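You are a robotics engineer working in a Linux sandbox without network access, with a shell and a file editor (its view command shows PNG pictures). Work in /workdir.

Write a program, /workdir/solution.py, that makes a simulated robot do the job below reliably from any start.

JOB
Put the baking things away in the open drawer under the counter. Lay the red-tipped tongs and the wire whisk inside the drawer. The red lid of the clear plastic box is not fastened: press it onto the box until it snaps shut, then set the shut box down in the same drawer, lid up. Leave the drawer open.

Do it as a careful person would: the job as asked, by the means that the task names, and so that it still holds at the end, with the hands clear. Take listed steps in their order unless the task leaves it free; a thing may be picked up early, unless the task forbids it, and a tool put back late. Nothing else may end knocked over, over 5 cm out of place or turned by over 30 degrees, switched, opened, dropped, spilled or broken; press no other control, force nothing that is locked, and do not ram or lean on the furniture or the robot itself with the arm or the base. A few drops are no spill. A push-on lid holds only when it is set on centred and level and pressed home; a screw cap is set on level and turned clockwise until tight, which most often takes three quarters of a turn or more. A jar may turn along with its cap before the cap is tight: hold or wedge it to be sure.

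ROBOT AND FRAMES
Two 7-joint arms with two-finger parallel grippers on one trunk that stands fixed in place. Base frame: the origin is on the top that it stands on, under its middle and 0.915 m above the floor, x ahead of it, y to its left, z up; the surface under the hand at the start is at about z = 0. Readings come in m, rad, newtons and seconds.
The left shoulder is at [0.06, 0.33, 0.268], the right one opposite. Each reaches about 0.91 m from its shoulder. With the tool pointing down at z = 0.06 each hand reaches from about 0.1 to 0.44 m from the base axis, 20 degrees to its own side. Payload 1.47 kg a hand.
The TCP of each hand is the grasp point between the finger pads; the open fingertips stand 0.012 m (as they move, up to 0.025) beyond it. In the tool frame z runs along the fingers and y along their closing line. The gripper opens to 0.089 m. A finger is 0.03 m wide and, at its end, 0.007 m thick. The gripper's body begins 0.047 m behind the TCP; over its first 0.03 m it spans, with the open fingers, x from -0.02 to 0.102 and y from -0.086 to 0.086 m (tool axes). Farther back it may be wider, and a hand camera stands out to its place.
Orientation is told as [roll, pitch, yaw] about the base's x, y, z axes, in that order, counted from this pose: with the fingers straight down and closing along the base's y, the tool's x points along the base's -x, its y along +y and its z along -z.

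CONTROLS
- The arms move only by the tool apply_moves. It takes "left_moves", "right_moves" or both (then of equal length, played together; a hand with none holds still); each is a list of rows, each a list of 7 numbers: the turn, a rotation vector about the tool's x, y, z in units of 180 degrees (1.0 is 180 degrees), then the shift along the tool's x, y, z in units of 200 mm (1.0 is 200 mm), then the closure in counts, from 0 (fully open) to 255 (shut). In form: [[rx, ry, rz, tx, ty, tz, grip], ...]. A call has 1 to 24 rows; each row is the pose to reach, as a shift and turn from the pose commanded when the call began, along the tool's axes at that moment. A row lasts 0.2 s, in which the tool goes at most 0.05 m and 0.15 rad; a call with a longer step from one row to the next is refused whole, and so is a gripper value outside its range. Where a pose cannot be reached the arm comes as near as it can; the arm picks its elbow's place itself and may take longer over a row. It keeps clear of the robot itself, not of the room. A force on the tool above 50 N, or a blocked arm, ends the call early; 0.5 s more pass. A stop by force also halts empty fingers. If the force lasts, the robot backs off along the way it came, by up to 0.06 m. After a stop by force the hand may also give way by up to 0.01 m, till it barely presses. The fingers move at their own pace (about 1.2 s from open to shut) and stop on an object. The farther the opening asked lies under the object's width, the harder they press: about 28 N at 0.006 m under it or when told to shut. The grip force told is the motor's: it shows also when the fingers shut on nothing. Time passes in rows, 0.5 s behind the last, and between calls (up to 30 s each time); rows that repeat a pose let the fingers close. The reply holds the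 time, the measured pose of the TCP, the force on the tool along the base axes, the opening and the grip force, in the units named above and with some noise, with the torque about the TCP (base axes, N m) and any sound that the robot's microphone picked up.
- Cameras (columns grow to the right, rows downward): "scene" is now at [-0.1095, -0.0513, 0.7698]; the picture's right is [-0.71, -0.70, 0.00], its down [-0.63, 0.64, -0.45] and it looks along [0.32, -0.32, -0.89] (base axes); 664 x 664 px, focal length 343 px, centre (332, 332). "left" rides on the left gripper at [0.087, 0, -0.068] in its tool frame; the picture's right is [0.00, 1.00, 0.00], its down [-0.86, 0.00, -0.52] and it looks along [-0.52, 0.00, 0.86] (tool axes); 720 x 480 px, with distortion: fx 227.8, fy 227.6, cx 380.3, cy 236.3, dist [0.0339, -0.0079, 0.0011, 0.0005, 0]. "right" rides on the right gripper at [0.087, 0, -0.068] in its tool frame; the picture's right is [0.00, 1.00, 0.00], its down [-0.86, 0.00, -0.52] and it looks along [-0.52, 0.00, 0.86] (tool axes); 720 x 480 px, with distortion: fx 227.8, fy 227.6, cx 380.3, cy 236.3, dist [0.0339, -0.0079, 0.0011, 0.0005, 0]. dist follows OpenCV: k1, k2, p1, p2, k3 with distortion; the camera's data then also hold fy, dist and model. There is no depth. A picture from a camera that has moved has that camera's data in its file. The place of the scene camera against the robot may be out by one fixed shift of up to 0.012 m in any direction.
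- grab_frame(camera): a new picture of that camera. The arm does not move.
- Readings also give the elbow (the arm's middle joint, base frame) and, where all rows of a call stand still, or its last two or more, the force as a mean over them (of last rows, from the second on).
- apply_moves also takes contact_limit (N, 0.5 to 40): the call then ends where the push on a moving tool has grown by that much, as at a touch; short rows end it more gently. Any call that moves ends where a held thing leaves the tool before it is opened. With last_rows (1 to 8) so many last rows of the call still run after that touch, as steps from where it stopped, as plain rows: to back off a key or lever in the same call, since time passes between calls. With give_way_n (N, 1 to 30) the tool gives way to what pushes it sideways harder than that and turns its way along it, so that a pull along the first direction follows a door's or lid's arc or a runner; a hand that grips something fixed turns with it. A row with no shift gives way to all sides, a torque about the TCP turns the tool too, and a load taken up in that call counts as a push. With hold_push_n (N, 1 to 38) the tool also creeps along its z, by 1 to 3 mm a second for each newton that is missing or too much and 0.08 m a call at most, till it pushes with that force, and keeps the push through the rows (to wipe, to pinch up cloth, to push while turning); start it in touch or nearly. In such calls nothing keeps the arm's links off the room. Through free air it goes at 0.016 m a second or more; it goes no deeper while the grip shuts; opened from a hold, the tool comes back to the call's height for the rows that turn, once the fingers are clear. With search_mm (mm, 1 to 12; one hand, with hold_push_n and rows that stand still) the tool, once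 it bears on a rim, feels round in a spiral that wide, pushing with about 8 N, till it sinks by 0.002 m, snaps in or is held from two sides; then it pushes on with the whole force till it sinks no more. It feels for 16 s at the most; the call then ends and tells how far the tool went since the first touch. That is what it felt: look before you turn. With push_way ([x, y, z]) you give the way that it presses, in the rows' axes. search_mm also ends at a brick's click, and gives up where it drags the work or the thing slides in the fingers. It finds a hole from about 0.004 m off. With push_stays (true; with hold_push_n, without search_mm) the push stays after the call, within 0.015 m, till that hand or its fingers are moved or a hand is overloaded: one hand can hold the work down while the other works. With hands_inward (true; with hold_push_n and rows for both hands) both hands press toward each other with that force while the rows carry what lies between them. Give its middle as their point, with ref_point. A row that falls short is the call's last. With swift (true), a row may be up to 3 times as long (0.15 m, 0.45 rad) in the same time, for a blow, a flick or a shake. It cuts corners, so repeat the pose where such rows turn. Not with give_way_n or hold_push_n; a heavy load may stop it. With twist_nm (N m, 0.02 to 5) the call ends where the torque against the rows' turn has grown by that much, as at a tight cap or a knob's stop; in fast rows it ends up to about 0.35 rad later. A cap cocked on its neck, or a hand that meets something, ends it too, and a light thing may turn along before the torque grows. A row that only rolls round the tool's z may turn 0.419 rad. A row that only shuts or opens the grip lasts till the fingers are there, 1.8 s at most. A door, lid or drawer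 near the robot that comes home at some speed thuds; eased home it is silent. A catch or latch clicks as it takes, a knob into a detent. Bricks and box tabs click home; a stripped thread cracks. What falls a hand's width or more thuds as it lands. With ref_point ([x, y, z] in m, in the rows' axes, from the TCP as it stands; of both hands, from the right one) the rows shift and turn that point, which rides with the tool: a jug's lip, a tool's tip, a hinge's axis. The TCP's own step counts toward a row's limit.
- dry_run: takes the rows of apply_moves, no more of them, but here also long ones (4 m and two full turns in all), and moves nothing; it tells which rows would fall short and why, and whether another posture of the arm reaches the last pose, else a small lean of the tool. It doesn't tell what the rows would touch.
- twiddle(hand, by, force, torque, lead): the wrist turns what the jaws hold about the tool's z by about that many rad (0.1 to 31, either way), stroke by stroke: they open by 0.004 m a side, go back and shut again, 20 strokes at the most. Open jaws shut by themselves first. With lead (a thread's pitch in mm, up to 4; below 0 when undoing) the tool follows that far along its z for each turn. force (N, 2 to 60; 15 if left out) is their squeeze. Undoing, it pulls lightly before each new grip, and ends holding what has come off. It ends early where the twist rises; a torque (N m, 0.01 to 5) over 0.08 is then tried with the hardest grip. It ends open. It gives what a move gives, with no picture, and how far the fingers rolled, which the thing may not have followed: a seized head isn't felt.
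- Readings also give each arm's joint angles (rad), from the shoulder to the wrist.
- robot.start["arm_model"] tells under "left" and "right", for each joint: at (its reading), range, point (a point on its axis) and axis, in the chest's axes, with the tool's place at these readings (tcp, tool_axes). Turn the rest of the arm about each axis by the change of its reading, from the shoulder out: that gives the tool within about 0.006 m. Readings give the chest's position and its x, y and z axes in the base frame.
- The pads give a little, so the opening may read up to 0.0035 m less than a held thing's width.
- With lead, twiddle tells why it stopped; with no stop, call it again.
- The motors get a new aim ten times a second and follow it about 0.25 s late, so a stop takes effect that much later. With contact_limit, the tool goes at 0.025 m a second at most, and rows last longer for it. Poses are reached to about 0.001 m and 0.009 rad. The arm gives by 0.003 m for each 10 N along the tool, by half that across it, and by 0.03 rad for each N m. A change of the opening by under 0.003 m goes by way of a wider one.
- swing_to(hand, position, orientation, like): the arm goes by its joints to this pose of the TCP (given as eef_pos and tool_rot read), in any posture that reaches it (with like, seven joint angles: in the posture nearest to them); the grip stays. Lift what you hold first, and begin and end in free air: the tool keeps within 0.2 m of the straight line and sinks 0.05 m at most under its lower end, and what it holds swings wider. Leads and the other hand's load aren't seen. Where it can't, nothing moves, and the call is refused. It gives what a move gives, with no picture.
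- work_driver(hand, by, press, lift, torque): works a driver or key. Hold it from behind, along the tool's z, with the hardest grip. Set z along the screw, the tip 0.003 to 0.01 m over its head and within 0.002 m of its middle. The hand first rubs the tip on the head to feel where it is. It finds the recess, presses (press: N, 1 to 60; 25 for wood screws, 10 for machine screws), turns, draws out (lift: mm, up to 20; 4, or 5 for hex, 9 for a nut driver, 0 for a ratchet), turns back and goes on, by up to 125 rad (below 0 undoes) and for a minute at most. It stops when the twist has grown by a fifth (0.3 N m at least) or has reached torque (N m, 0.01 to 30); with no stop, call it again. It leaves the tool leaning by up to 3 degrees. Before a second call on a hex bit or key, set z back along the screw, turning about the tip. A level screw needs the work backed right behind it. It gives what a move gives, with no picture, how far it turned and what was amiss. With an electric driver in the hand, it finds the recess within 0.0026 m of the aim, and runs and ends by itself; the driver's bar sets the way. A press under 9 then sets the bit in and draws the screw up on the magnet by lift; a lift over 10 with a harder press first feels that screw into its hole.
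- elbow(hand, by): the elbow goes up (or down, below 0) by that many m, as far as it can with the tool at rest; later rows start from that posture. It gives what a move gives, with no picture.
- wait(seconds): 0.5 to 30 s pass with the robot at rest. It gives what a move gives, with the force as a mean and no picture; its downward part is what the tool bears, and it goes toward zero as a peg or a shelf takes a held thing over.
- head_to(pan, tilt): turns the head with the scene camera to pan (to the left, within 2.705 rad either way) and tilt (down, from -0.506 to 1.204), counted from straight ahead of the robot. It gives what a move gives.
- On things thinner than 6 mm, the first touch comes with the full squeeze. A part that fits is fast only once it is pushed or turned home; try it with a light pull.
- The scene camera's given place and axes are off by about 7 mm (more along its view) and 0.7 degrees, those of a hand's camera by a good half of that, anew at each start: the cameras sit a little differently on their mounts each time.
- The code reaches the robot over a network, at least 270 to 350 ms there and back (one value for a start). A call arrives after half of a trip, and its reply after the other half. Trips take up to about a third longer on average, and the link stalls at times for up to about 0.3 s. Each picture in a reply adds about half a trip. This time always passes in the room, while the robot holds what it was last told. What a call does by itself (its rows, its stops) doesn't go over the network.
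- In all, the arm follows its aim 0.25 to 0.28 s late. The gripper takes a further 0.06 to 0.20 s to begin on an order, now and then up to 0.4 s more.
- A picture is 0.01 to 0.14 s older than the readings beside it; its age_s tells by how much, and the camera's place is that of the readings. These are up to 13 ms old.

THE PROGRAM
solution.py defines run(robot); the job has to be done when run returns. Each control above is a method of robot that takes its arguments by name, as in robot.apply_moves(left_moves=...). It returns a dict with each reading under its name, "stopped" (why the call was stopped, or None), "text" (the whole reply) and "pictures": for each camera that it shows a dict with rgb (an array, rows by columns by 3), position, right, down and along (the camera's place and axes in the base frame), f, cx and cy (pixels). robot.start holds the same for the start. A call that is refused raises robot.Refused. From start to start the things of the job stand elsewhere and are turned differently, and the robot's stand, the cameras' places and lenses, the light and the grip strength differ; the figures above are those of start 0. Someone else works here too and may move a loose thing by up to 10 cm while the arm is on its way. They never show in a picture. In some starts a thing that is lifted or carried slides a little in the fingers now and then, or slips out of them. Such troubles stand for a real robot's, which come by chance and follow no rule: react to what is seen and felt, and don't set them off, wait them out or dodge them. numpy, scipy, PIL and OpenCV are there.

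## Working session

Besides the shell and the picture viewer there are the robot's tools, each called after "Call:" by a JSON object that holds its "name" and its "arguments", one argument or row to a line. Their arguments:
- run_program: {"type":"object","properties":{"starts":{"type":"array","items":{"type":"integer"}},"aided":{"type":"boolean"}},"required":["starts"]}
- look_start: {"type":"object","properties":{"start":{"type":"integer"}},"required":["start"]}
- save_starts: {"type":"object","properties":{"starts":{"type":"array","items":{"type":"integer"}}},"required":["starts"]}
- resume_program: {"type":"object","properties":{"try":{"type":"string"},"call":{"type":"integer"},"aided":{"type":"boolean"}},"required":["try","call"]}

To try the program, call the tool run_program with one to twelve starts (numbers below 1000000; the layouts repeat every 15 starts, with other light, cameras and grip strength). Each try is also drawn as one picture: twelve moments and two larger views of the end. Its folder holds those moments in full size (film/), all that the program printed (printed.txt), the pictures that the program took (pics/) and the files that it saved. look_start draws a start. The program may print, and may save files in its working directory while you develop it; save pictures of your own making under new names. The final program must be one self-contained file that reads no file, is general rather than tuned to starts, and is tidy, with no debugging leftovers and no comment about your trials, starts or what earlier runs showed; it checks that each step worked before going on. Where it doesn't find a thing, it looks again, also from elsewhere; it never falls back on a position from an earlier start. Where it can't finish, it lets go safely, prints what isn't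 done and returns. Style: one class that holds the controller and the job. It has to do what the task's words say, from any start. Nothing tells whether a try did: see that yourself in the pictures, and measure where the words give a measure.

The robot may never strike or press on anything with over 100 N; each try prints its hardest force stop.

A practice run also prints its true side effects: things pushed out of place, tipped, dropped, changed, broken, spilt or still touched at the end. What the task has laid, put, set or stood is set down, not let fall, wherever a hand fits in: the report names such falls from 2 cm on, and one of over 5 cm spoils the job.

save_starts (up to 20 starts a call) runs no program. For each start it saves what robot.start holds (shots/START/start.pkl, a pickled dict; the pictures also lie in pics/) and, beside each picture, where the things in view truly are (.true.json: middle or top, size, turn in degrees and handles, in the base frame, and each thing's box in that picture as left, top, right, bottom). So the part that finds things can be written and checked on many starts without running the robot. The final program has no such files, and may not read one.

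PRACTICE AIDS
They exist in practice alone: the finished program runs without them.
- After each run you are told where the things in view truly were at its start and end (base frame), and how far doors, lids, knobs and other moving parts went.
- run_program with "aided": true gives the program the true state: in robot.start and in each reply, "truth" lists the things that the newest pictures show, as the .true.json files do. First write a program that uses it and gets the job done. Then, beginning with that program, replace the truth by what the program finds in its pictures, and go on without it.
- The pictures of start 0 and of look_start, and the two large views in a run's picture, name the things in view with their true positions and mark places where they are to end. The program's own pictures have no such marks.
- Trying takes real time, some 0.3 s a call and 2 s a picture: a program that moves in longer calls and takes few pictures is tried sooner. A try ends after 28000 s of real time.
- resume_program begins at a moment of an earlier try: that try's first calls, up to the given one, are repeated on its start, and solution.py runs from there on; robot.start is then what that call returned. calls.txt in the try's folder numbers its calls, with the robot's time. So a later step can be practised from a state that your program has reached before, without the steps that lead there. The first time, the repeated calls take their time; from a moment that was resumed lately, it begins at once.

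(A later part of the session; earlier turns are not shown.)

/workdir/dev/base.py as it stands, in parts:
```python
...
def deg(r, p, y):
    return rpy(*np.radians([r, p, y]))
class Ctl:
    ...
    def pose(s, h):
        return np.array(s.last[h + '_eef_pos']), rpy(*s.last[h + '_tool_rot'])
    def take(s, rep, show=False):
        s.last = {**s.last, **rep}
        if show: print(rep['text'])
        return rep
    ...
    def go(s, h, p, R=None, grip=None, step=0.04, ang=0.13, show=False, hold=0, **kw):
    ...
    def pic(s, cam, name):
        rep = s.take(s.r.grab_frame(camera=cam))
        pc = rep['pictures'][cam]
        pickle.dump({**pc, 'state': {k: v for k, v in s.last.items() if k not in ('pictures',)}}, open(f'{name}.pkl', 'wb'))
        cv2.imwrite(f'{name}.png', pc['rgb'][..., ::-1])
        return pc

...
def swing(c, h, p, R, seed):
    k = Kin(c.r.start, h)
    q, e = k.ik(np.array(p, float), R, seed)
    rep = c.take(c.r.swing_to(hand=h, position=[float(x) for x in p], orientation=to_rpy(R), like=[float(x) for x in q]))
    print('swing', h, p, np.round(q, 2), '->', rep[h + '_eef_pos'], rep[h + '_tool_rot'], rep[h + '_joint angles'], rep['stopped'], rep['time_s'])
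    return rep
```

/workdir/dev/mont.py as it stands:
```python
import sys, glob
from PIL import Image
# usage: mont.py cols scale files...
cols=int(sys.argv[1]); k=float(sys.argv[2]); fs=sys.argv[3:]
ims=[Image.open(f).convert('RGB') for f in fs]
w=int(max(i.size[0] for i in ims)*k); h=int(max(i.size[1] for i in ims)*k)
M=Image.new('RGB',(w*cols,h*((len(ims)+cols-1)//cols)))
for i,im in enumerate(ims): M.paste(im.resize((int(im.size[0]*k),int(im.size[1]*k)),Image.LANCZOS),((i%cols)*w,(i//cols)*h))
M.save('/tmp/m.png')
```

View /tmp/m.png

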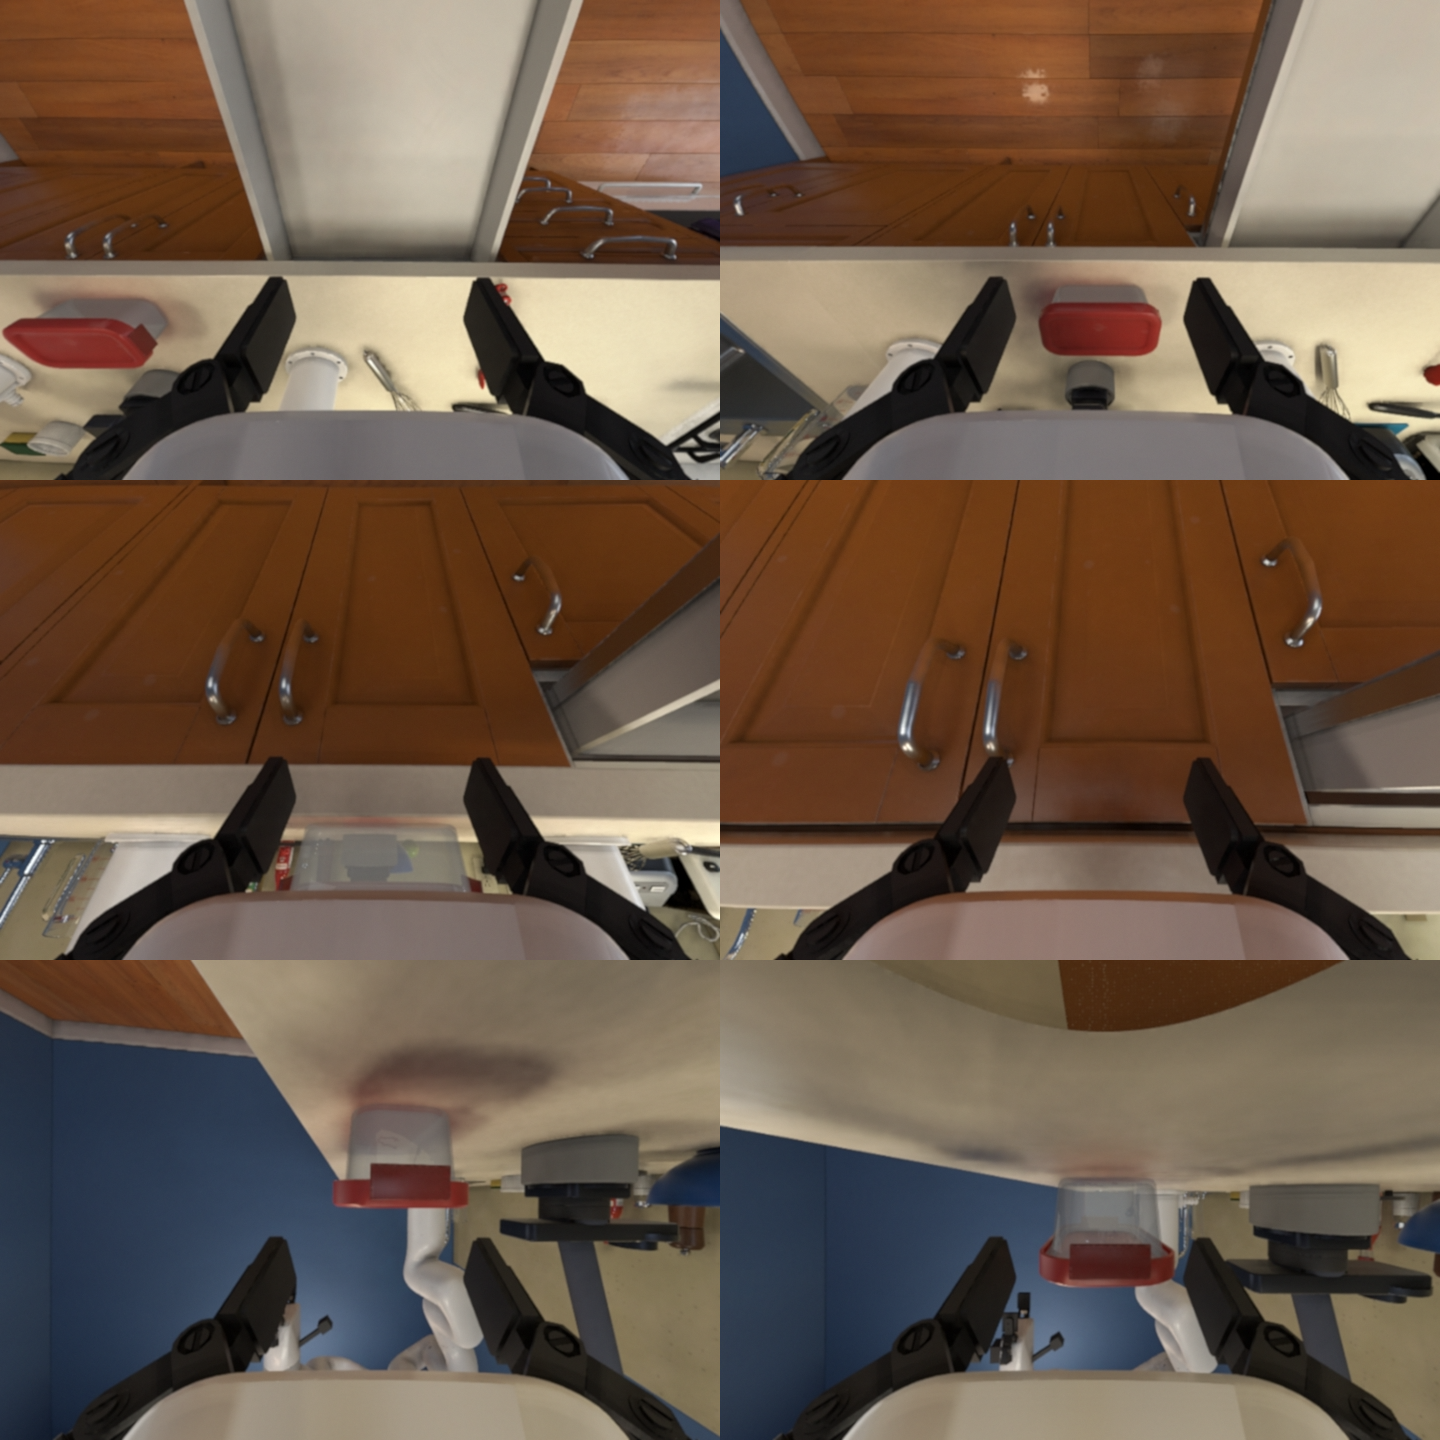

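View /workdir/runs/003_start0/g.png

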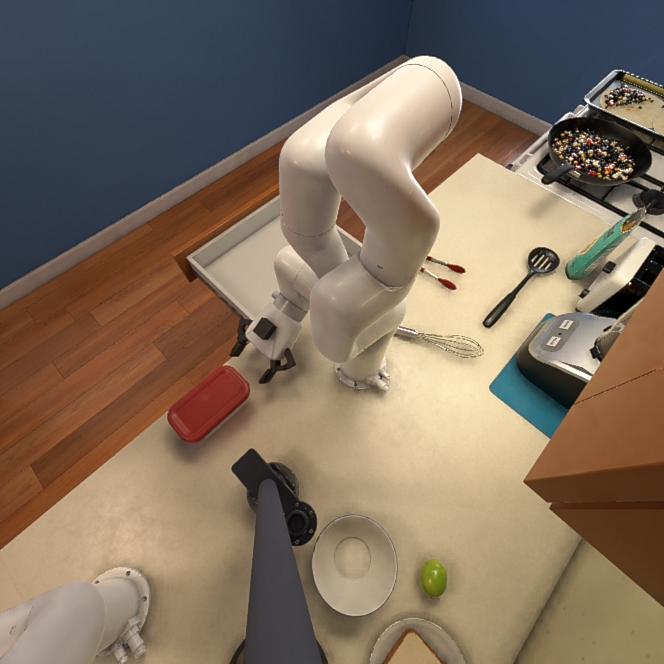

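```bash
cd /workdir; cat >> dev/base.py <<'EOF'

def tr(rep, *names):
    for t in rep.get('truth', []):
        if t['name'] in names: print('    T', {k: v for k, v in t.items() if k != 'box'})
STD = ('eef_pos', 'tool_rot', '_force', 'ft_torque', 'grip_width', 'joint angles', 'elbow', 'chest', 'head pan', 'time_s', 'joints allow')
def extra(rep):
    for l in rep['text'].split('\n'):
        if not any(k in l.split(':')[0] for k in STD): print('    X', l)
EOF
cat > dev/e3.py <<'EOF'
def run(robot):
    c = Ctl(robot)
    c.go('left', [0.4, 0.3, 0.28], deg(0, 0, 0))
    swing(c, 'right', [0.45, -0.46, 0.2], deg(0, 0, 180), [-0.3, 0, 0, 2, 0, 1.2, 0])
    c.go('right', [0.3, -0.02, 0.2], deg(0, 0, 180))
    c.go('right', [0.22, -0.02, 0.1], deg(0, 0, 180), hold=1)
    c.go('right', [0.22, -0.02, 0.1], deg(0, 0, 180), hold=1)
    c.pic('right', 'a'); tr(c.last, 'lid', 'food box')
    rep = c.go('right', [0.22, -0.02, 0.06], deg(0, 0, 180), step=0.003, contact_limit=3); extra(rep); tr(rep, 'lid', 'food box')
    for f in (6, 10, 15, 20, 25, 30, 35, 38, 10):
        rep = c.take(robot.apply_moves(right_moves=[[0, 0, 0, 0, 0, 0, 0]] * 8, hold_push_n=f))
        print(f, rep['right_eef_pos'], rep['right_force'], rep['right_ft_torque'], rep['stopped'], rep['time_s']); extra(rep); tr(rep, 'lid')
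    c.pic('right', 'b'); tr(c.last, 'lid', 'food box')
    p = c.pose('right')[0]
    rep = c.go('right', p, deg(0, 0, 225), ang=0.08, hold_push_n=6); extra(rep); print(rep['right_ft_torque'])
    c.pic('right', 'c'); tr(c.last, 'lid', 'food box')
    rep = c.go('right', c.pose('right')[0] + [-0.02, -0.03, 0], deg(0, 0, 270), ang=0.08, hold_push_n=6); extra(rep); print(rep['right_ft_torque'])
    c.pic('right', 'd'); tr(c.last, 'lid', 'food box')
    c.go('right', c.pose('right')[0] + [0, 0, 0.08])
    c.pic('right', 'e'); tr(c.last, 'lid', 'food box')
EOF
cat dev/base.py dev/e3.py > solution.py
```

```text
(no output)
```

Call:
{"name": "run_program", "arguments": {
  "starts": [0],
  "aided": true
}}

```text
start 0: the program ran to its end; ended at 48 s after 23 calls; force stops 0; side effects: none; picture: runs/004_start0/film.png
truly, at the start (base frame, m): tongs middle [0.16, -0.687, 0.015], turned -167.0 degrees; narrow cupboard drawer inside top [0.462, -0.46, -0.156], turned 90.0 degrees; whisk middle [-0.007, -0.492, 0.027], turned -155.0 degrees; food box middle [0.22, -0.02, 0.03], turned 90.0 degrees; lid middle [0.22, -0.02, 0.061], turned 90.0 degrees; black slotted spoon middle [-0.1, -0.805, 0.015], turned -90.0 degrees; blender power key middle [-0.231, -0.7, 0.096], slid to -0.0 (shut 0.0, open 0.002); blender pulse key middle [-0.231, -0.64, 0.096], slid to -0.0 (shut 0.0, open 0.002); blender jar middle [-0.331, -0.645, 0.257], turned 90.0 degrees; browning dial middle [-0.228, -0.862, 0.049], turned to 100.0 degrees (shut 0.0, open 240.0); open bag of shredded cheese middle [-0.185, -0.988, 0.095], turned 88.0 degrees
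truly, at the end (base frame, m): narrow cupboard drawer inside top [0.462, -0.46, -0.156], turned 90.0 degrees; whisk middle [-0.007, -0.492, 0.027], turned -155.0 degrees; lid middle [0.2, -0.048, 0.059], turned 173.0 degrees; cereal bowl middle [-0.195, -0.025, 0.034], turned 90.0 degrees
truly, parts that move: blender power key slides from 0 (shut) to 2 (open) mm: -0 at the start, -0 to -0 on the way, -0 at the end; blender pulse key slides from 0 (shut) to 2 (open) mm: -0 at the start, -0 to -0 on the way, -0 at the end; browning dial turns from 0 (shut) to 240 (open) degrees: 100 at the start, 100 to 100 on the way, 100 at the end; narrow cupboard drawer slides from 0 (shut) to 475 (open) mm: 475 at the start, 475 to 475 on the way, 475 at the end
-3.92, -6.7, 35.16]
    T {'name': 'lid', 'centre': [0.222, -0.017, 0.059], 'size': [0.17, 0.098, 0.017], 'yaw': 90.0, 'tilt': 0, 'foot_top_z': [0.051, 0.068]}
38 [0.2228, -0.0146, 0.0748] [-3.0, -6.3, 37.2] [-0.64, 0.22, 0.03] None 36.2
    X left_mean force: [0.11, 0.04, -0.03]
    X right_mean force: [-3.75, -6.42, 37.67]
    T {'name': 'lid', 'centre': [0.222, -0.017, 0.059], 'size': [0.17, 0.098, 0.017], 'yaw': 90.0, 'tilt': 0, 'foot_top_z': [0.051, 0.068]}
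10 [0.2222, -0.0176, 0.0751] [-0.2, -1.1, 10.8] [-0.01, 0.06, 0.03] None 38.6
    X left_mean force: [0.11, 0.06, 0.01]
    X right_mean force: [0.8, 0.31, 11.54]
    T {'name': 'lid', 'centre': [0.222, -0.017, 0.059], 'size': [0.17, 0.098, 0.017], 'yaw': 90.0, 'tilt': 0, 'foot_top_z': [0.051, 0.068]}
    T {'name': 'food box', 'centre': [0.222, -0.017, 0.03], 'size': [0.162, 0.09, 0.061], 'yaw': 90.0, 'tilt': 0, 'foot_top_z': [0.0, 0.061]}
    T {'name': 'lid', 'centre': [0.222, -0.017, 0.059], 'size': [0.17, 0.098, 0.017], 'yaw': 90.0, 'tilt': 0, 'foot_top_z': [0.051, 0.068]}
go right [ 0.222 -0.018  0.075] -> [0.2212, -0.0195, 0.0759] [0.0, -0.003, -2.363] F [0.1, -1.3, 4.7] w 0.089 ff 0.3 stop None q [0.291, -0.157, 0.826, 2.66, 0.208, 0.604, 0.159] t 42.0
[0.04, -0.02, -0.09]
    T {'name': 'food box', 'centre': [0.22, -0.019, 0.03], 'size': [0.162, 0.09, 0.061], 'yaw': 130.0, 'tilt': 0, 'foot_top_z': [0.0, 0.061]}
    T {'name': 'lid', 'centre': [0.22, -0.019, 0.059], 'size': [0.17, 0.098, 0.017], 'yaw': 130.0, 'tilt': 0, 'foot_top_z': [0.051, 0.068]}
go right [ 0.201 -0.05   0.076] -> [0.2009, -0.0487, 0.076] [-0.002, 0.002, -1.567] F [-0.7, 0.3, 7.0] w 0.089 ff 0.3 stop None q [0.503, -0.279, 0.651, 2.777, 0.302, 0.609, -0.689] t 45.4
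[0.0, -0.02, -0.13]
    T {'name': 'food box', 'centre': [0.2, -0.048, 0.03], 'size': [0.162, 0.09, 0.061], 'yaw': 173.0, 'tilt': 0, 'foot_top_z': [0.0, 0.061]}
    T {'name': 'lid', 'centre': [0.2, -0.048, 0.059], 'size': [0.17, 0.098, 0.017], 'yaw': 173.0, 'tilt': 0, 'foot_top_z': [0.051, 0.068]}
go right [ 0.201 -0.049  0.156] -> [0.2017, -0.048, 0.155] [-0.002, 0.002, -1.564] F [0.7, -0.2, -0.6] w 0.0888 ff 0.1 stop None q [0.548, -0.506, 0.548, 2.672, 0.323, 0.935, -0.733] t 47.2
    T {'name': 'food box', 'centre': [0.2, -0.048, 0.03], 'size': [0.162, 0.09, 0.061], 'yaw': 173.0, 'tilt': 0, 'foot_top_z': [0.0, 0.061]}
    T {'name': 'lid', 'centre': [0.2, -0.048, 0.059], 'size': [0.17, 0.098, 0.017], 'yaw': 173.0, 'tilt': 0, 'foot_top_z': [0.051, 0.068]}
```

```bash
cd /workdir/runs/004_start0; cut -c1-260 printed.txt;  python3 ../../dev/mont.py 2 0.8 a.png b.png c.png e.png
```

```text
go left [0.4  0.3  0.28] -> [0.4007, 0.3013, 0.2791] [0.0, 0.0, 0.0] F [-0.5, 0.4, 0.4] w 0.0892 ff 0.0 stop None q [0.375, -0.48, -0.241, 2.334, -0.115, 1.276, -2.946] t 3.5
swing right [0.45, -0.46, 0.2] [-0.31 -0.16 -0.01  2.3  -0.    1.   -0.32] -> [0.4497, -0.4596, 0.2001] [0.0, -0.005, -3.138] [-0.368, -0.161, 0.045, 2.297, 0.007, 1.009, -0.33] None 6.7
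go right [ 0.3  -0.02  0.2 ] -> [0.2992, -0.0207, 0.2023] [0.0, 0.005, -3.142] F [-0.3, 1.2, 0.0] w 0.0889 ff 0.2 stop None q [0.129, -0.321, 0.737, 2.36, 0.246, 1.033, 0.712] t 10.1
go right [ 0.22 -0.02  0.1 ] -> [0.2225, -0.0187, 0.098] [-0.002, -0.004, 3.142] F [-0.3, 0.0, -0.2] w 0.0889 ff 0.0 stop None q [0.218, -0.265, 0.895, 2.635, 0.328, 0.7, 0.843] t 11.9
go right [ 0.22 -0.02  0.1 ] -> [0.2198, -0.0199, 0.0995] [0.003, 0.003, 3.142] F [-0.6, -0.2, -0.5] w 0.0889 ff 0.1 stop None q [0.225, -0.281, 0.897, 2.639, 0.332, 0.709, 0.85] t 13.2
    T {'name': 'food box', 'centre': [0.22, -0.02, 0.03], 'size': [0.162, 0.09, 0.061], 'yaw': 90.0, 'tilt': 0, 'foot_top_z': [0.0, 0.061]}
    T {'name': 'lid', 'centre': [0.22, -0.02, 0.061], 'size': [0.17, 0.098, 0.017], 'yaw': 90.0, 'tilt': 0, 'foot_top_z': [0.052, 0.069]}
go right [ 0.22 -0.02  0.06] -> [0.2204, -0.0199, 0.0774] [0.002, 0.003, 3.142] F [-0.6, -1.4, 1.2] w 0.0889 ff 0.4 stop stopped in row 10 (right hand): the force on the tool changed by as much as was asked; the commanded pose now lies on the row's line, as fa
    X stopped in row 10 (right hand): the force on the tool changed by as much as was asked; the commanded pose now lies on the row's line, as far along as the tool got
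    T {'name': 'food box', 'centre': [0.22, -0.02, 0.03], 'size': [0.162, 0.09, 0.061], 'yaw': 90.0, 'tilt': 0, 'foot_top_z': [0.0, 0.061]}
    T {'name': 'lid', 'centre': [0.22, -0.02, 0.061], 'size': [0.17, 0.098, 0.017], 'yaw': 90.0, 'tilt': 0, 'foot_top_z': [0.052, 0.069]}
6 [0.2204, -0.0195, 0.0771] [-0.3, 0.5, 5.4] [0.01, 0.02, 0.01] None 18.9
    X left_mean force: [0.11, 0.13, -0.06]
    X right_mean force: [-0.4, -1.06, 5.51]
    T {'name': 'lid', 'centre': [0.22, -0.019, 0.06], 'size': [0.17, 0.098, 0.017], 'yaw': 90.0, 'tilt': 0, 'foot_top_z': [0.052, 0.069]}
10 [0.2207, -0.019, 0.0769] [-2.7, -0.4, 9.6] [-0.03, 0.08, -0.07] None 21.4
    X left_mean force: [-0.13, -0.03, -0.02]
    X right_mean force: [-1.31, -1.81, 9.67]
    T {'name': 'lid', 'centre': [0.22, -0.019, 0.06], 'size': [0.17, 0.098, 0.017], 'yaw': 90.0, 'tilt': 0, 'foot_top_z': [0.052, 0.069]}
15 [0.2212, -0.0185, 0.0757] [-2.0, -1.6, 16.1] [-0.15, 0.13, 0.01] None 23.9
    X left_mean force: [0.01, 0.16, -0.01]
    X right_mean force: [-2.74, -2.1, 14.15]
    X heard: snap
    T {'name': 'lid', 'centre': [0.221, -0.019, 0.059], 'size': [0.17, 0.098, 0.017], 'yaw': 90.0, 'tilt': 0, 'foot_top_z': [0.051, 0.068]}
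20 [0.2216, -0.018, 0.0755] [-3.3, -3.3, 19.0] [-0.17, 0.1, 0.06] None 26.3
    X left_mean force: [-0.04, -0.05, 0.07]
    X right_mean force: [-3.77, -4.09, 19.87]
    T {'name': 'lid', 'centre': [0.221, -0.019, 0.059], 'size': [0.17, 0.098, 0.017], 'yaw': 90.0, 'tilt': 0, 'foot_top_z': [0.051, 0.068]}
25 [0.2218, -0.0174, 0.0752] [-2.7, -5.0, 23.7] [-0.3, 0.12, 0.02] None 28.7
    X left_mean force: [-0.11, -0.02, -0.04]
    X right_mean force: [-3.42, -5.15, 24.68]
    T {'name': 'lid', 'centre': [0.221, -0.018, 0.059], 'size': [0.17, 0.098, 0.017], 'yaw': 90.0, 'tilt': 0, 'foot_top_z': [0.051, 0.068]}
30 [0.222, -0.0164, 0.0751] [-2.7, -5.0, 28.5] [-0.41, 0.17, 0.01] None 31.2
    X left_mean force: [0.14, 0.03, 0.53]
    X right_mean force: [-3.01, -6.03, 29.45]
    T {'name': 'lid', 'centre': [0.222, -0.018, 0.059], 'size': [0.17, 0.098, 0.017], 'yaw': 90.0, 'tilt': 0, 'foot_top_z': [0.051, 0.068]}
35 [0.2226, -0.0153, 0.0747] [-4.5, -5.7, 35.4] [-0.58, 0.2, 0.0] None 33.7
    X left_mean force: [-0.11, -0.14, 0.1]
    X right_mean force: [-3.92, -6.7, 35.16]
    T {'name': 'lid', 'centre': [0.222, -0.017, 0.059], 'size': [0.17, 0.098, 0.017], 'yaw': 90.0, 'tilt': 0, 'foot_top_z': [0.051, 0.068]}
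38 [0.2228, -0.0146, 0.0748] [-3.0, -6.3, 37.2] [-0.64, 0.22, 0.03] None 36.2
    X left_mean force: [0.11, 0.04, -0.03]
    X right_mean force: [-3.75, -6.42, 37.67]
    T {'name': 'lid', 'centre': [0.222, -0.017, 0.059], 'size': [0.17, 0.098, 0.017], 'yaw': 90.0, 'tilt': 0, 'foot_top_z': [0.051, 0.068]}
10 [0.2222, -0.0176, 0.0751] [-0.2, -1.1, 10.8] [-0.01, 0.06, 0.03] None 38.6
    X left_mean force: [0.11, 0.06, 0.01]
    X right_mean force: [0.8, 0.31, 11.54]
    T {'name': 'lid', 'centre': [0.222, -0.017, 0.059], 'size': [0.17, 0.098, 0.017], 'yaw': 90.0, 'tilt': 0, 'foot_top_z': [0.051, 0.068]}
    T {'name': 'food box', 'centre': [0.222, -0.017, 0.03], 'size': [0.162, 0.09, 0.061], 'yaw': 90.0, 'tilt': 0, 'foot_top_z': [0.0, 0.061]}
    T {'name': 'lid', 'centre': [0.222, -0.017, 0.059], 'size': [0.17, 0.098, 0.017], 'yaw': 90.0, 'tilt': 0, 'foot_top_z': [0.051, 0.068]}
go right [ 0.222 -0.018  0.075] -> [0.2212, -0.0195, 0.0759] [0.0, -0.003, -2.363] F [0.1, -1.3, 4.7] w 0.089 ff 0.3 stop None q [0.291, -0.157, 0.826, 2.66, 0.208, 0.604, 0.159] t 42.0
[0.04, -0.02, -0.09]
    T {'name': 'food box', 'centre': [0.22, -0.019, 0.03], 'size': [0.162, 0.09, 0.061], 'yaw': 130.0, 'tilt': 0, 'foot_top_z': [0.0, 0.061]}
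    T {'name': 'lid', 'centre': [0.22, -0.019, 0.059], 'size': [0.17, 0.098, 0.017], 'yaw': 130.0, 'tilt': 0, 'foot_top_z': [0.051, 0.068]}
go right [ 0.201 -0.05   0.076] -> [0.2009, -0.0487, 0.076] [-0.002, 0.002, -1.567] F [-0.7, 0.3, 7.0] w 0.089 ff 0.3 stop None q [0.503, -0.279, 0.651, 2.777, 0.302, 0.609, -0.689] t 45.4
[0.0, -0.02, -0.13]
    T {'name': 'food box', 'centre': [0.2, -0.048, 0.03], 'size': [0.162, 0.09, 0.061], 'yaw': 173.0, 'tilt': 0, 'foot_top_z': [0.0, 0.061]}
    T {'name': 'lid', 'centre': [0.2, -0.048, 0.059], 'size': [0.17, 0.098, 0.017], 'yaw': 173.0, 'tilt': 0, 'foot_top_z': [0.051, 0.068]}
go right [ 0.201 -0.049  0.156] -> [0.2017, -0.048, 0.155] [-0.002, 0.002, -1.564] F [0.7, -0.2, -0.6] w 0.0888 ff 0.1 stop None q [0.548, -0.506, 0.548, 2.672, 0.323, 0.935, -0.733] t 47.2
    T {'name': 'food box', 'centre': [0.2, -0.048, 0.03], 'size': [0.162, 0.09, 0.061], 'yaw': 173.0, 'tilt': 0, 'foot_top_z': [0.0, 0.061]}
    T {'name': 'lid', 'centre': [0.2, -0.048, 0.059], 'size': [0.17, 0.098, 0.017], 'yaw': 173.0, 'tilt': 0, 'foot_top_z': [0.051, 0.068]}
```

```bash
cd /workdir; cat >> dev/base.py <<'EOF'

class Cam:
    def __init__(s, pc):
        s.rgb = pc['rgb']; s.p = np.array(pc['position'], float)
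        s.R = np.array([pc['right'], pc['down'], pc['along']], float).T
        s.K = np.array([[pc['f'], 0, pc['cx']], [0, pc.get('fy', pc['f']), pc['cy']], [0, 0, 1.0]])
        s.d = np.array(pc.get('dist', np.zeros(5)), float)
    def proj(s, P):
        c = (np.asarray(P, float) - s.p) @ s.R
        z = np.maximum(c[..., 2], 1e-3); x = c[..., 0] / z; y = c[..., 1] / z
        r2 = np.minimum(x * x + y * y, 4.5); k1, k2, p1, p2, k3 = s.d
        g = 1 + r2 * (k1 + r2 * (k2 + r2 * k3))
        return np.stack([s.K[0, 0] * (x * g + 2 * p1 * x * y + p2 * (r2 + 2 * x * x)) + s.K[0, 2], s.K[1, 1] * (y * g + p1 * (r2 + 2 * y * y) + 2 * p2 * x * y) + s.K[1, 2]], -1)
    def ray(s, uv):
        n = cv2.undistortPoints(np.array(uv, float).reshape(-1, 1, 2), s.K, s.d).reshape(-1, 2)
        return np.c_[n, np.ones(len(n))] @ s.R.T
    def hit(s, uv, val, axis=2):
        r = s.ray(uv); return s.p + r * ((val - s.p[axis]) / r[:, axis])[:, None]
    def ortho(s, x0, x1, y0, y1, z, res=0.001):
        X, Y = np.meshgrid(np.arange(x0, x1, res), np.arange(y0, y1, res), indexing='ij')
        uv = s.proj(np.stack([X, Y, np.full_like(X, z)], -1)).astype(np.float32)
        return cv2.remap(s.rgb, uv[..., 0], uv[..., 1], cv2.INTER_LINEAR)
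EOF
cat > /tmp/t.py <<'EOF'
exec(open('/workdir/dev/base.py').read())
np.set_printoptions(precision=3,suppress=True,linewidth=150)
st=pickle.load(open('/workdir/shots/0/start.pkl','rb'))
c=Cam(st['pictures']['left'])
print('floor corners',c.hit([[130,253],[284,251]],-0.156))
print('rim inner corners, y known', c.hit([[97,273]],-0.6655,1), c.hit([[97,273],[292,272]],0.705,0))
print('front panel', c.hit([[66,289],[310,287]],0.72,0))
print('counter edge', c.hit([[300,11],[600,9]],0.0))
c=Cam(pickle.load(open('/workdir/runs/002_start0/a.pkl','rb')))
print('counter edge', c.hit([[472,5],[450,150],[415,400]],0.0))
print('mast', c.hit([[232,190],[160,136]],0.0), c.hit([[208,235],[187,186],[196,251]],0.08))
print('drawer', c.hit([[624,290],[662,286]],-0.245,1))
c=Cam(pickle.load(open('/workdir/runs/003_start0/a.pkl','rb')))
print('rim', c.hit([[200,0],[272,255]],-0.2545,1), c.hit([[567,0],[494,255]],-0.6655,1))
print('floor', c.hit([[230,0],[290,245],[532,0],[475,245]],-0.156))
print('counter edge', c.hit([[100,274],[600,278]],0.0), c.hit([[100,260],[600,264]],0.30,0))
c=Cam(st['pictures']['scene'])
for z in (0.4,0.45,0.5): print('cabinet',c.hit([[524,483],[660,295],[660,600]],z))
e=cv2.imread('/workdir/runs/003_start0/e.png')[120:280,310:490]; f=cv2.imread('/workdir/runs/003_start0/f.png')[190:350,300:480]
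g=cv2.imread('/workdir/runs/003_start0/c.png')[300:460,270:500]; h=cv2.imread('/workdir/runs/003_start0/b.png')[240:400,270:500]
M=np.vstack([np.hstack([e,g]),np.hstack([f,h])])
cv2.imwrite('/tmp/m.png',cv2.resize(M,None,fx=3.5,fy=3.5,interpolation=cv2.INTER_CUBIC))
EOF
python3 /tmp/t.py
```

```text
floor corners [[ 0.707 -0.678 -0.156]
 [ 0.703 -0.302 -0.156]]
rim inner corners, y known [[ 0.7   -0.665 -0.072]] [[ 0.705 -0.675 -0.078]
 [ 0.705 -0.256 -0.077]]
front panel [[ 0.72  -0.714 -0.045]
 [ 0.72  -0.21  -0.046]]
counter edge [[ 0.3   -0.141  0.   ]
 [ 0.299  0.16   0.   ]]
counter edge [[ 0.297  0.156  0.   ]
 [ 0.298  0.04   0.   ]
 [ 0.303 -0.525  0.   ]]
mast [[ 0.039 -0.008  0.   ]
 [-0.017  0.052  0.   ]] [[ 0.055 -0.024  0.08 ]
 [ 0.056  0.024  0.08 ]
 [ 0.036 -0.043  0.08 ]]
drawer [[ 0.711 -0.245 -0.078]
 [ 0.799 -0.245 -0.091]]
rim [[ 0.626 -0.255 -0.098]
 [ 0.279 -0.255 -0.085]] [[ 0.625 -0.665 -0.091]
 [ 0.292 -0.665 -0.07 ]]
floor [[ 0.641 -0.261 -0.156]
 [ 0.255 -0.259 -0.156]
 [ 0.642 -0.657 -0.156]
 [ 0.256 -0.67  -0.156]]
counter edge [[ 0.307 -0.044  0.   ]
 [ 0.301 -0.79   0.   ]] [[ 0.3    0.003 -0.043]
 [ 0.3   -0.819 -0.035]]
cabinet [[-0.231 -0.198  0.4  ]
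 [-0.24  -0.516  0.4  ]
 [-0.364 -0.198  0.4  ]]
cabinet [[-0.215 -0.178  0.45 ]
 [-0.222 -0.453  0.45 ]
 [-0.329 -0.178  0.45 ]]
cabinet [[-0.198 -0.159  0.5  ]
 [-0.205 -0.39   0.5  ]
 [-0.295 -0.159  0.5  ]]
```

View /tmp/m.png

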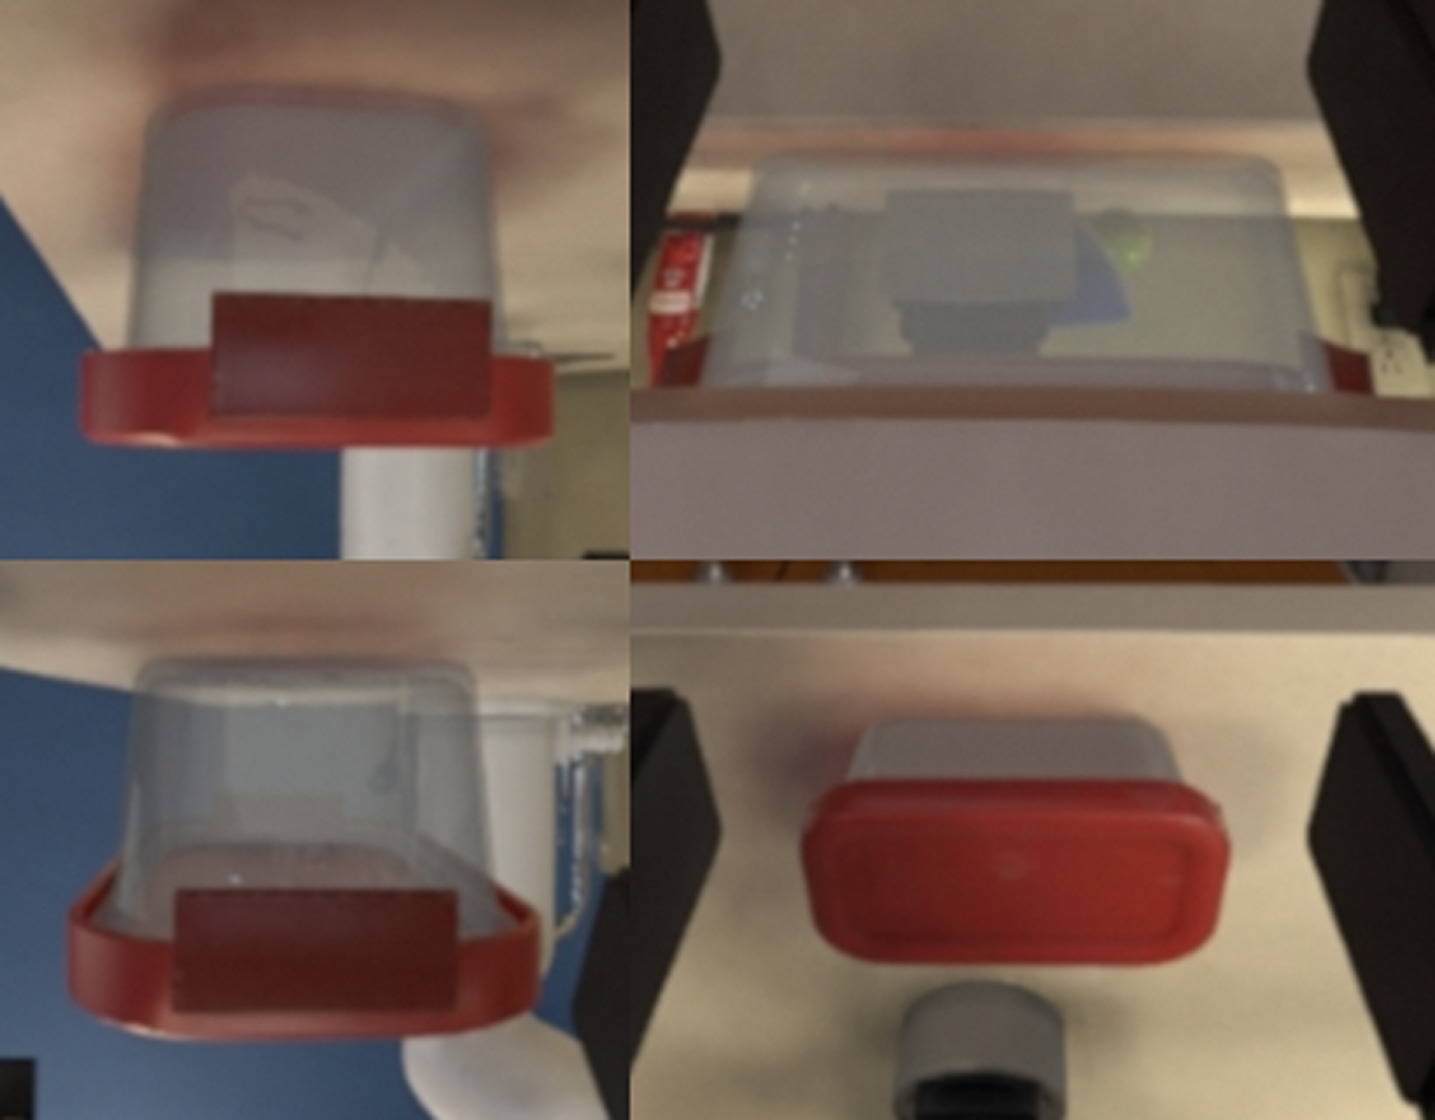

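```bash
cd /workdir; cat > dev/e4.py <<'EOF'
def run(robot):
    c = Ctl(robot)
    c.last.update(robot.wait(seconds=0.5))
    B = np.array([0.2, -0.048, 0]); yh = -7
    u = np.array([np.cos(np.radians(yh)), np.sin(np.radians(yh)), 0])
    R = deg(0, 70, yh)
    c.go('right', [0.33, -0.06, 0.16], deg(0, 0, -40))
    c.go('right', B + 0.15 * u + [0, 0, 0.1], R)
    c.go('right', B + 0.125 * u + [0, 0, 0.035], R, hold=1)
    c.pic('right', 'a'); tr(c.last, 'lid', 'food box')
    c.go('right', B + 0.115 * u + [0, 0, 0.025], R, hold=1)
    rep = c.go('right', B + 0.04 * u + [0, 0, 0.024], R, step=0.005, contact_limit=3); extra(rep)
    c.pic('right', 'b'); tr(c.last, 'lid', 'food box')
    p = c.pose('right')[0]
    for g in (35, 45, 55, 65, 255):
        rep = c.go('right', p, R, grip=g, hold=2); extra(rep); tr(rep, 'lid', 'food box')
    rep = c.go('right', p + [0, 0, 0.03], R, step=0.01, hold=4); extra(rep); print(rep['right_ft_torque'])
    c.pic('right', 'c'); tr(c.last, 'lid', 'food box')
    c.pic('scene', 's1')
    yh = -45
    u = np.array([np.cos(np.radians(yh)), np.sin(np.radians(yh)), 0]); R = deg(0, 70, yh)
    rep = c.go('right', [0.33, -0.2, 0.06], R, step=0.02, ang=0.06)
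    rep = c.go('right', np.array([0.40, -0.353, 0.06]) + 0.05 * u, R, step=0.02)
    c.pic('right', 'd'); tr(c.last, 'lid', 'food box')
    rep = c.go('right', np.array([0.40, -0.353, -0.11]) + 0.05 * u, R, step=0.02); extra(rep)
    rep = c.go('right', np.array([0.40, -0.353, -0.15]) + 0.05 * u, R, step=0.003, contact_limit=3); extra(rep)
    c.pic('right', 'e'); tr(c.last, 'lid', 'food box')
    c.pic('scene', 's2')
    p = c.pose('right')[0]
    rep = c.go('right', p, R, grip=0, hold=2); extra(rep); tr(rep, 'lid', 'food box')
    rep = c.go('right', p - 0.06 * R[:, 2], R, step=0.01, contact_limit=5); extra(rep); tr(rep, 'lid', 'food box')
    rep = c.go('right', c.pose('right')[0] + [0, 0, 0.15], R); extra(rep)
    c.pic('right', 'f'); tr(c.last, 'lid', 'food box')
EOF
cat dev/base.py dev/e4.py > solution.py
```

```text
(no output)
```

Call:
{"name": "resume_program", "arguments": {
  "try": "004_start0",
  "call": 23,
  "aided": true
}}

```text
start 0: the program ran to its end; ended at 94 s after 27 calls; force stops 0; side effects: none; picture: runs/005_start0/film.png
truly, at the start (base frame, m): tongs middle [0.16, -0.687, 0.015], turned -167.0 degrees; narrow cupboard drawer inside top [0.462, -0.46, -0.156], turned 90.0 degrees; whisk middle [-0.007, -0.492, 0.027], turned -155.0 degrees; food box middle [0.22, -0.02, 0.03], turned 90.0 degrees; lid middle [0.22, -0.02, 0.061], turned 90.0 degrees; black slotted spoon middle [-0.1, -0.805, 0.015], turned -90.0 degrees; blender power key middle [-0.231, -0.7, 0.096], slid to -0.0 (shut 0.0, open 0.002); blender pulse key middle [-0.231, -0.64, 0.096], slid to -0.0 (shut 0.0, open 0.002); blender jar middle [-0.331, -0.645, 0.257], turned 90.0 degrees; browning dial middle [-0.228, -0.862, 0.049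], turned to 100.0 degrees (shut 0.0, open 240.0); open bag of shredded cheese middle [-0.185, -0.988, 0.095], turned 88.0 degrees
truly, at the end (base frame, m): tongs middle [0.16, -0.687, 0.015], turned -167.0 degrees; narrow cupboard drawer inside top [0.462, -0.46, -0.156], turned 90.0 degrees; whisk middle [-0.007, -0.492, 0.027], turned -155.0 degrees; lid middle [0.4, -0.352, -0.097], turned 135.0 degrees; narrow cupboard drawer middle [0.528, -0.46, -0.137], slid to 0.475 (shut 0.0, open 0.475)
truly, parts that move: blender power key slides from 0 (shut) to 2 (open) mm: -0 at the start, -0 to -0 on the way, -0 at the end; blender pulse key slides from 0 (shut) to 2 (open) mm: -0 at the start, -0 to -0 on the way, -0 at the end; browning dial turns from 0 (shut) to 240 (open) degrees: 100 at the start, 100 to 100 on the way, 100 at the end; narrow cupboard drawer slides from 0 (shut) to 475 (open) mm: 475 at the start, 475 to 475 on the way, 475 at the end; left wide cupboard door turns from 0 (shut) to 108 (open) degrees: 0 at the start, 0 to 0 on the way, 0 at the end; narrow cupboard door turns from 0 (shut) to 108 (open) degrees: 0 at the start, 0 to 0 on the way, 0 at the end
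': 1, 'foot_top_z': [0.078, 0.096]}
go right [ 0.33 -0.2   0.06] -> [0.3307, -0.2007, 0.061] [-0.007, 1.225, -0.794] F [0.1, 0.1, -2.4] w 0.079 ff 26.5 stop None q [-0.035, 0.531, -0.045, 2.189, 0.674, 1.567, -2.883] t 76.6
go right [ 0.435 -0.388  0.06 ] -> [0.435, -0.387, 0.0574] [-0.007, 1.224, -0.794] F [-1.5, -0.5, -1.4] w 0.079 ff 27.2 stop None q [-0.297, 0.909, -0.147, 1.485, 0.45, 1.957, -2.934] t 79.7
    T {'name': 'lid', 'centre': [0.399, -0.351, 0.093], 'size': [0.17, 0.098, 0.017], 'yaw': 135.0, 'tilt': 0, 'foot_top_z': [0.084, 0.102]}
go right [ 0.435 -0.388 -0.11 ] -> [0.4362, -0.3897, -0.1081] [0.015, 1.218, -0.773] F [0.0, -0.2, -1.3] w 0.079 ff 27.3 stop None q [-0.358, 1.333, -0.066, 1.208, 0.422, 1.792, -2.962] t 83.0
go right [ 0.435 -0.388 -0.15 ] -> [0.4359, -0.3879, -0.1319] [0.014, 1.22, -0.773] F [0.2, -0.2, 1.3] w 0.079 ff 27.6 stop stopped in row 10 (right hand): the force on the tool changed by as much as was asked; the commanded pose now lies on the row's line, as far along as the tool got q [-0.365, 1.41, -0.054, 1.136, 0.417, 1.787, -2.955] t 85.9
    X stopped in row 10 (right hand): the force on the tool changed by as much as was asked; the commanded pose now lies on the row's line, as far along as the tool got
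    T {'name': 'lid', 'centre': [0.4, -0.352, -0.097], 'size': [0.17, 0.098, 0.017], 'yaw': 135.0, 'tilt': 0, 'foot_top_z': [-0.105, -0.089]}
go right [ 0.436 -0.388 -0.132] -> [0.4359, -0.3879, -0.132] [-0.012, 1.22, -0.798] F [-0.2, 0.8, 0.0] w 0.0888 ff 0.0 stop None q [-0.363, 1.412, -0.056, 1.133, 0.417, 1.789, -2.946] t 88.5
    X left_mean force: [-0.12, -0.33, -0.12]
    X right_mean force: [-0.25, 0.12, -0.25]
    T {'name': 'lid', 'centre': [0.4, -0.352, -0.097], 'size': [0.17, 0.098, 0.017], 'yaw': 135.0, 'tilt': 0, 'foot_top_z': [-0.105, -0.089]}
go right [ 0.476 -0.428 -0.111] -> [0.4741, -0.4282, -0.1099] [-0.012, 1.22, -0.799] F [-0.2, 0.3, 0.7] w 0.0888 ff 0.1 stop None q [-0.433, 1.616, -0.031, 0.646, 0.389, 2.054, -2.854] t 91.8
    T {'name': 'lid', 'centre': [0.4, -0.352, -0.097], 'size': [0.17, 0.098, 0.017], 'yaw': 135.0, 'tilt': 0, 'foot_top_z': [-0.105, -0.089]}
go right [ 0.474 -0.428  0.04 ] -> [0.4753, -0.4309, 0.0347] [0.009, 1.225, -0.772] F [-0.7, -0.6, -0.4] w 0.0888 ff 0.1 stop None q [-0.415, 1.162, -0.059, 1.072, 0.396, 2.096, -2.871] t 93.4
    T {'name': 'lid', 'centre': [0.4, -0.352, -0.097], 'size': [0.17, 0.098, 0.017], 'yaw': 135.0, 'tilt': 0, 'foot_top_z': [-0.105, -0.089]}
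```

```bash
cd /workdir/runs/005_start0; cut -c1-200 printed.txt | grep -v 'mean force' | head -32;  python3 ../../dev/mont.py 3 0.7 a.png b.png c.png e.png s1.png s2.png
```

```text
go right [ 0.33 -0.06  0.16] -> [0.3284, -0.0623, 0.1583] [0.0, 0.0, -0.702] F [-1.3, -0.7, 0.1] w 0.0889 ff 0.0 stop None q [0.504, -0.216, 0.274, 2.475, 0.075, 0.876, -1.716] t 51.3
go right [ 0.349 -0.066  0.1  ] -> [0.3503, -0.0658, 0.0996] [0.004, 1.218, -0.12] F [-0.1, 0.5, -0.9] w 0.0889 ff 0.1 stop None q [0.279, 0.771, 0.157, 1.613, 0.457, 1.854, -2.702] t 54.4
go right [ 0.324 -0.063  0.035] -> [0.3195, -0.064, 0.0354] [-0.004, 1.22, -0.119] F [0.6, -0.3, 0.1] w 0.0889 ff 0.1 stop None q [0.298, 0.845, 0.169, 1.707, 0.443, 1.696, -2.754] t 55.8
    T {'name': 'food box', 'centre': [0.2, -0.048, 0.03], 'size': [0.162, 0.09, 0.061], 'yaw': 173.0, 'tilt': 0, 'foot_top_z': [0.0, 0.061]}
    T {'name': 'lid', 'centre': [0.2, -0.048, 0.059], 'size': [0.17, 0.098, 0.017], 'yaw': 173.0, 'tilt': 0, 'foot_top_z': [0.051, 0.068]}
go right [ 0.314 -0.062  0.025] -> [0.3138, -0.0613, 0.0253] [-0.002, 1.22, -0.126] F [-0.8, 0.4, -0.8] w 0.0889 ff 0.1 stop None q [0.302, 0.855, 0.173, 1.726, 0.452, 1.663, -2.759] t 57.5
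go right [ 0.24  -0.053  0.024] -> [0.2432, -0.0526, 0.0246] [-0.004, 1.22, -0.127] F [-1.1, -0.5, -0.2] w 0.0889 ff 0.1 stop None q [0.349, 0.728, 0.202, 1.99, 0.522, 1.513, -2.787] t 61.5
    T {'name': 'food box', 'centre': [0.193, -0.047, 0.03], 'size': [0.162, 0.09, 0.061], 'yaw': 173.0, 'tilt': 0, 'foot_top_z': [0.0, 0.061]}
    T {'name': 'lid', 'centre': [0.193, -0.047, 0.059], 'size': [0.17, 0.098, 0.017], 'yaw': 173.0, 'tilt': 0, 'foot_top_z': [0.051, 0.068]}
go right [ 0.243 -0.053  0.025] -> [0.2433, -0.0538, 0.0248] [0.014, 1.225, -0.112] F [-0.8, 0.3, 0.4] w 0.079 ff 7.6 stop None q [0.344, 0.731, 0.204, 1.99, 0.524, 1.518, -2.796] t 63.6
    T {'name': 'food box', 'centre': [0.192, -0.048, 0.03], 'size': [0.162, 0.09, 0.061], 'yaw': 173.0, 'tilt': 0, 'foot_top_z': [0.0, 0.061]}
    T {'name': 'lid', 'centre': [0.192, -0.048, 0.059], 'size': [0.17, 0.098, 0.017], 'yaw': 173.0, 'tilt': 0, 'foot_top_z': [0.051, 0.068]}
go right [ 0.243 -0.053  0.025] -> [0.2436, -0.0516, 0.0248] [0.005, 1.227, -0.108] F [0.0, -1.1, 3.7] w 0.079 ff 17.0 stop None q [0.349, 0.738, 0.206, 1.976, 0.517, 1.524, -2.789] t 65.5
    T {'name': 'food box', 'centre': [0.193, -0.046, 0.031], 'size': [0.162, 0.09, 0.061], 'yaw': 174.0, 'tilt': 0, 'foot_top_z': [0.0, 0.061]}
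    T {'name': 'lid', 'centre': [0.193, -0.046, 0.06], 'size': [0.17, 0.098, 0.017], 'yaw': 173.0, 'tilt': 0, 'foot_top_z': [0.051, 0.069]}
go right [ 0.243 -0.053  0.025] -> [0.2428, -0.0532, 0.0246] [0.01, 1.22, -0.114] F [-0.3, 0.7, 3.8] w 0.079 ff 27.6 stop None q [0.346, 0.73, 0.206, 1.991, 0.522, 1.513, -2.793] t 66.9
    T {'name': 'food box', 'centre': [0.192, -0.047, 0.03], 'size': [0.162, 0.09, 0.061], 'yaw': 173.0, 'tilt': 0, 'foot_top_z': [0.0, 0.061]}
    T {'name': 'lid', 'centre': [0.192, -0.047, 0.059], 'size': [0.17, 0.098, 0.017], 'yaw': 173.0, 'tilt': 0, 'foot_top_z': [0.051, 0.068]}
go right [ 0.243 -0.053  0.025] -> [0.2429, -0.0532, 0.0246] [0.007, 1.22, -0.117] F [0.1, 1.5, 4.4] w 0.079 ff 27.5 stop None q [0.347, 0.73, 0.206, 1.99, 0.522, 1.513, -2.791] t 68.4
    T {'name': 'food box', 'centre': [0.192, -0.047, 0.03], 'size': [0.162, 0.09, 0.061], 'yaw': 173.0, 'tilt': 0, 'foot_top_z': [0.0, 0.061]}
    T {'name': 'lid', 'centre': [0.192, -0.047, 0.059], 'size': [0.17, 0.098, 0.017], 'yaw': 173.0, 'tilt': 0, 'foot_top_z': [0.051, 0.068]}
go right [ 0.243 -0.053  0.025] -> [0.2436, -0.052, 0.0251] [-0.014, 1.22, -0.134] F [0.0, -1.2, 3.3] w 0.079 ff 27.6 stop None q [0.349, 0.731, 0.206, 1.984, 0.52, 1.518, -2.782] t 69.9
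    T {'name': 'food box', 'centre': [0.193, -0.046, 0.031], 'size': [0.162, 0.09, 0.061], 'yaw': 173.0, 'tilt': 1, 'foot_top_z': [0.0, 0.061]}
    T {'name': 'lid', 'centre': [0.193, -0.046, 0.06], 'size': [0.17, 0.098, 0.017], 'yaw': 173.0, 'tilt': 1, 'foot_top_z': [0.051, 0.069]}
go right [ 0.243 -0.053  0.055] -> [0.2419, -0.0534, 0.0528] [-0.014, 1.222, -0.136] F [-1.0, -0.2, -1.8] w 0.079 ff 27.0 stop None q [0.333, 0.656, 0.218, 2.016, 0.527, 1.557, -2.761] t 72.2
[0.0, -0.04, 0.01]
    T {'name': 'food box', 'centre': [0.191, -0.047, 0.058], 'size': [0.162, 0.09, 0.061], 'yaw': 173.0, 'tilt': 1, 'foot_top_z': [0.027, 0.089]}
    T {'name': 'lid', 'centre': [0.191, -0.047, 0.087], 'size': [0.17, 0.098, 0.017], 'yaw': 173.0, 'tilt': 1, 'foot_top_z': [0.078, 0.096]}
go right [ 0.33 -0.2   0.06] -> [0.3307, -0.2007, 0.061] [-0.007, 1.225, -0.794] F [0.1, 0.1, -2.4] w 0.079 ff 26.5 stop None q [-0.035, 0.531, -0.045, 2.189, 0.674, 1.567, -2.883] t 76.6
go right [ 0.435 -0.388  0.06 ] -> [0.435, -0.387, 0.0574] [-0.007, 1.224, -0.794] F [-1.5, -0.5, -1.4] w 0.079 ff 27.2 stop None q [-0.297, 0.909, -0.147, 1.485, 0.45, 1.957, -2.934] t 79.7
    T {'name': 'lid', 'centre': [0.399, -0.351, 0.093], 'size': [0.17, 0.098, 0.017], 'yaw': 135.0, 'tilt': 0, 'foot_top_z': [0.084, 0.102]}
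go right [ 0.435 -0.388 -0.11 ] -> [0.4362, -0.3897, -0.1081] [0.015, 1.218, -0.773] F [0.0, -0.2, -1.3] w 0.079 ff 27.3 stop None q [-0.358, 1.333, -0.066, 1.208, 0.422, 1.792, -2.962] t 83.0
```

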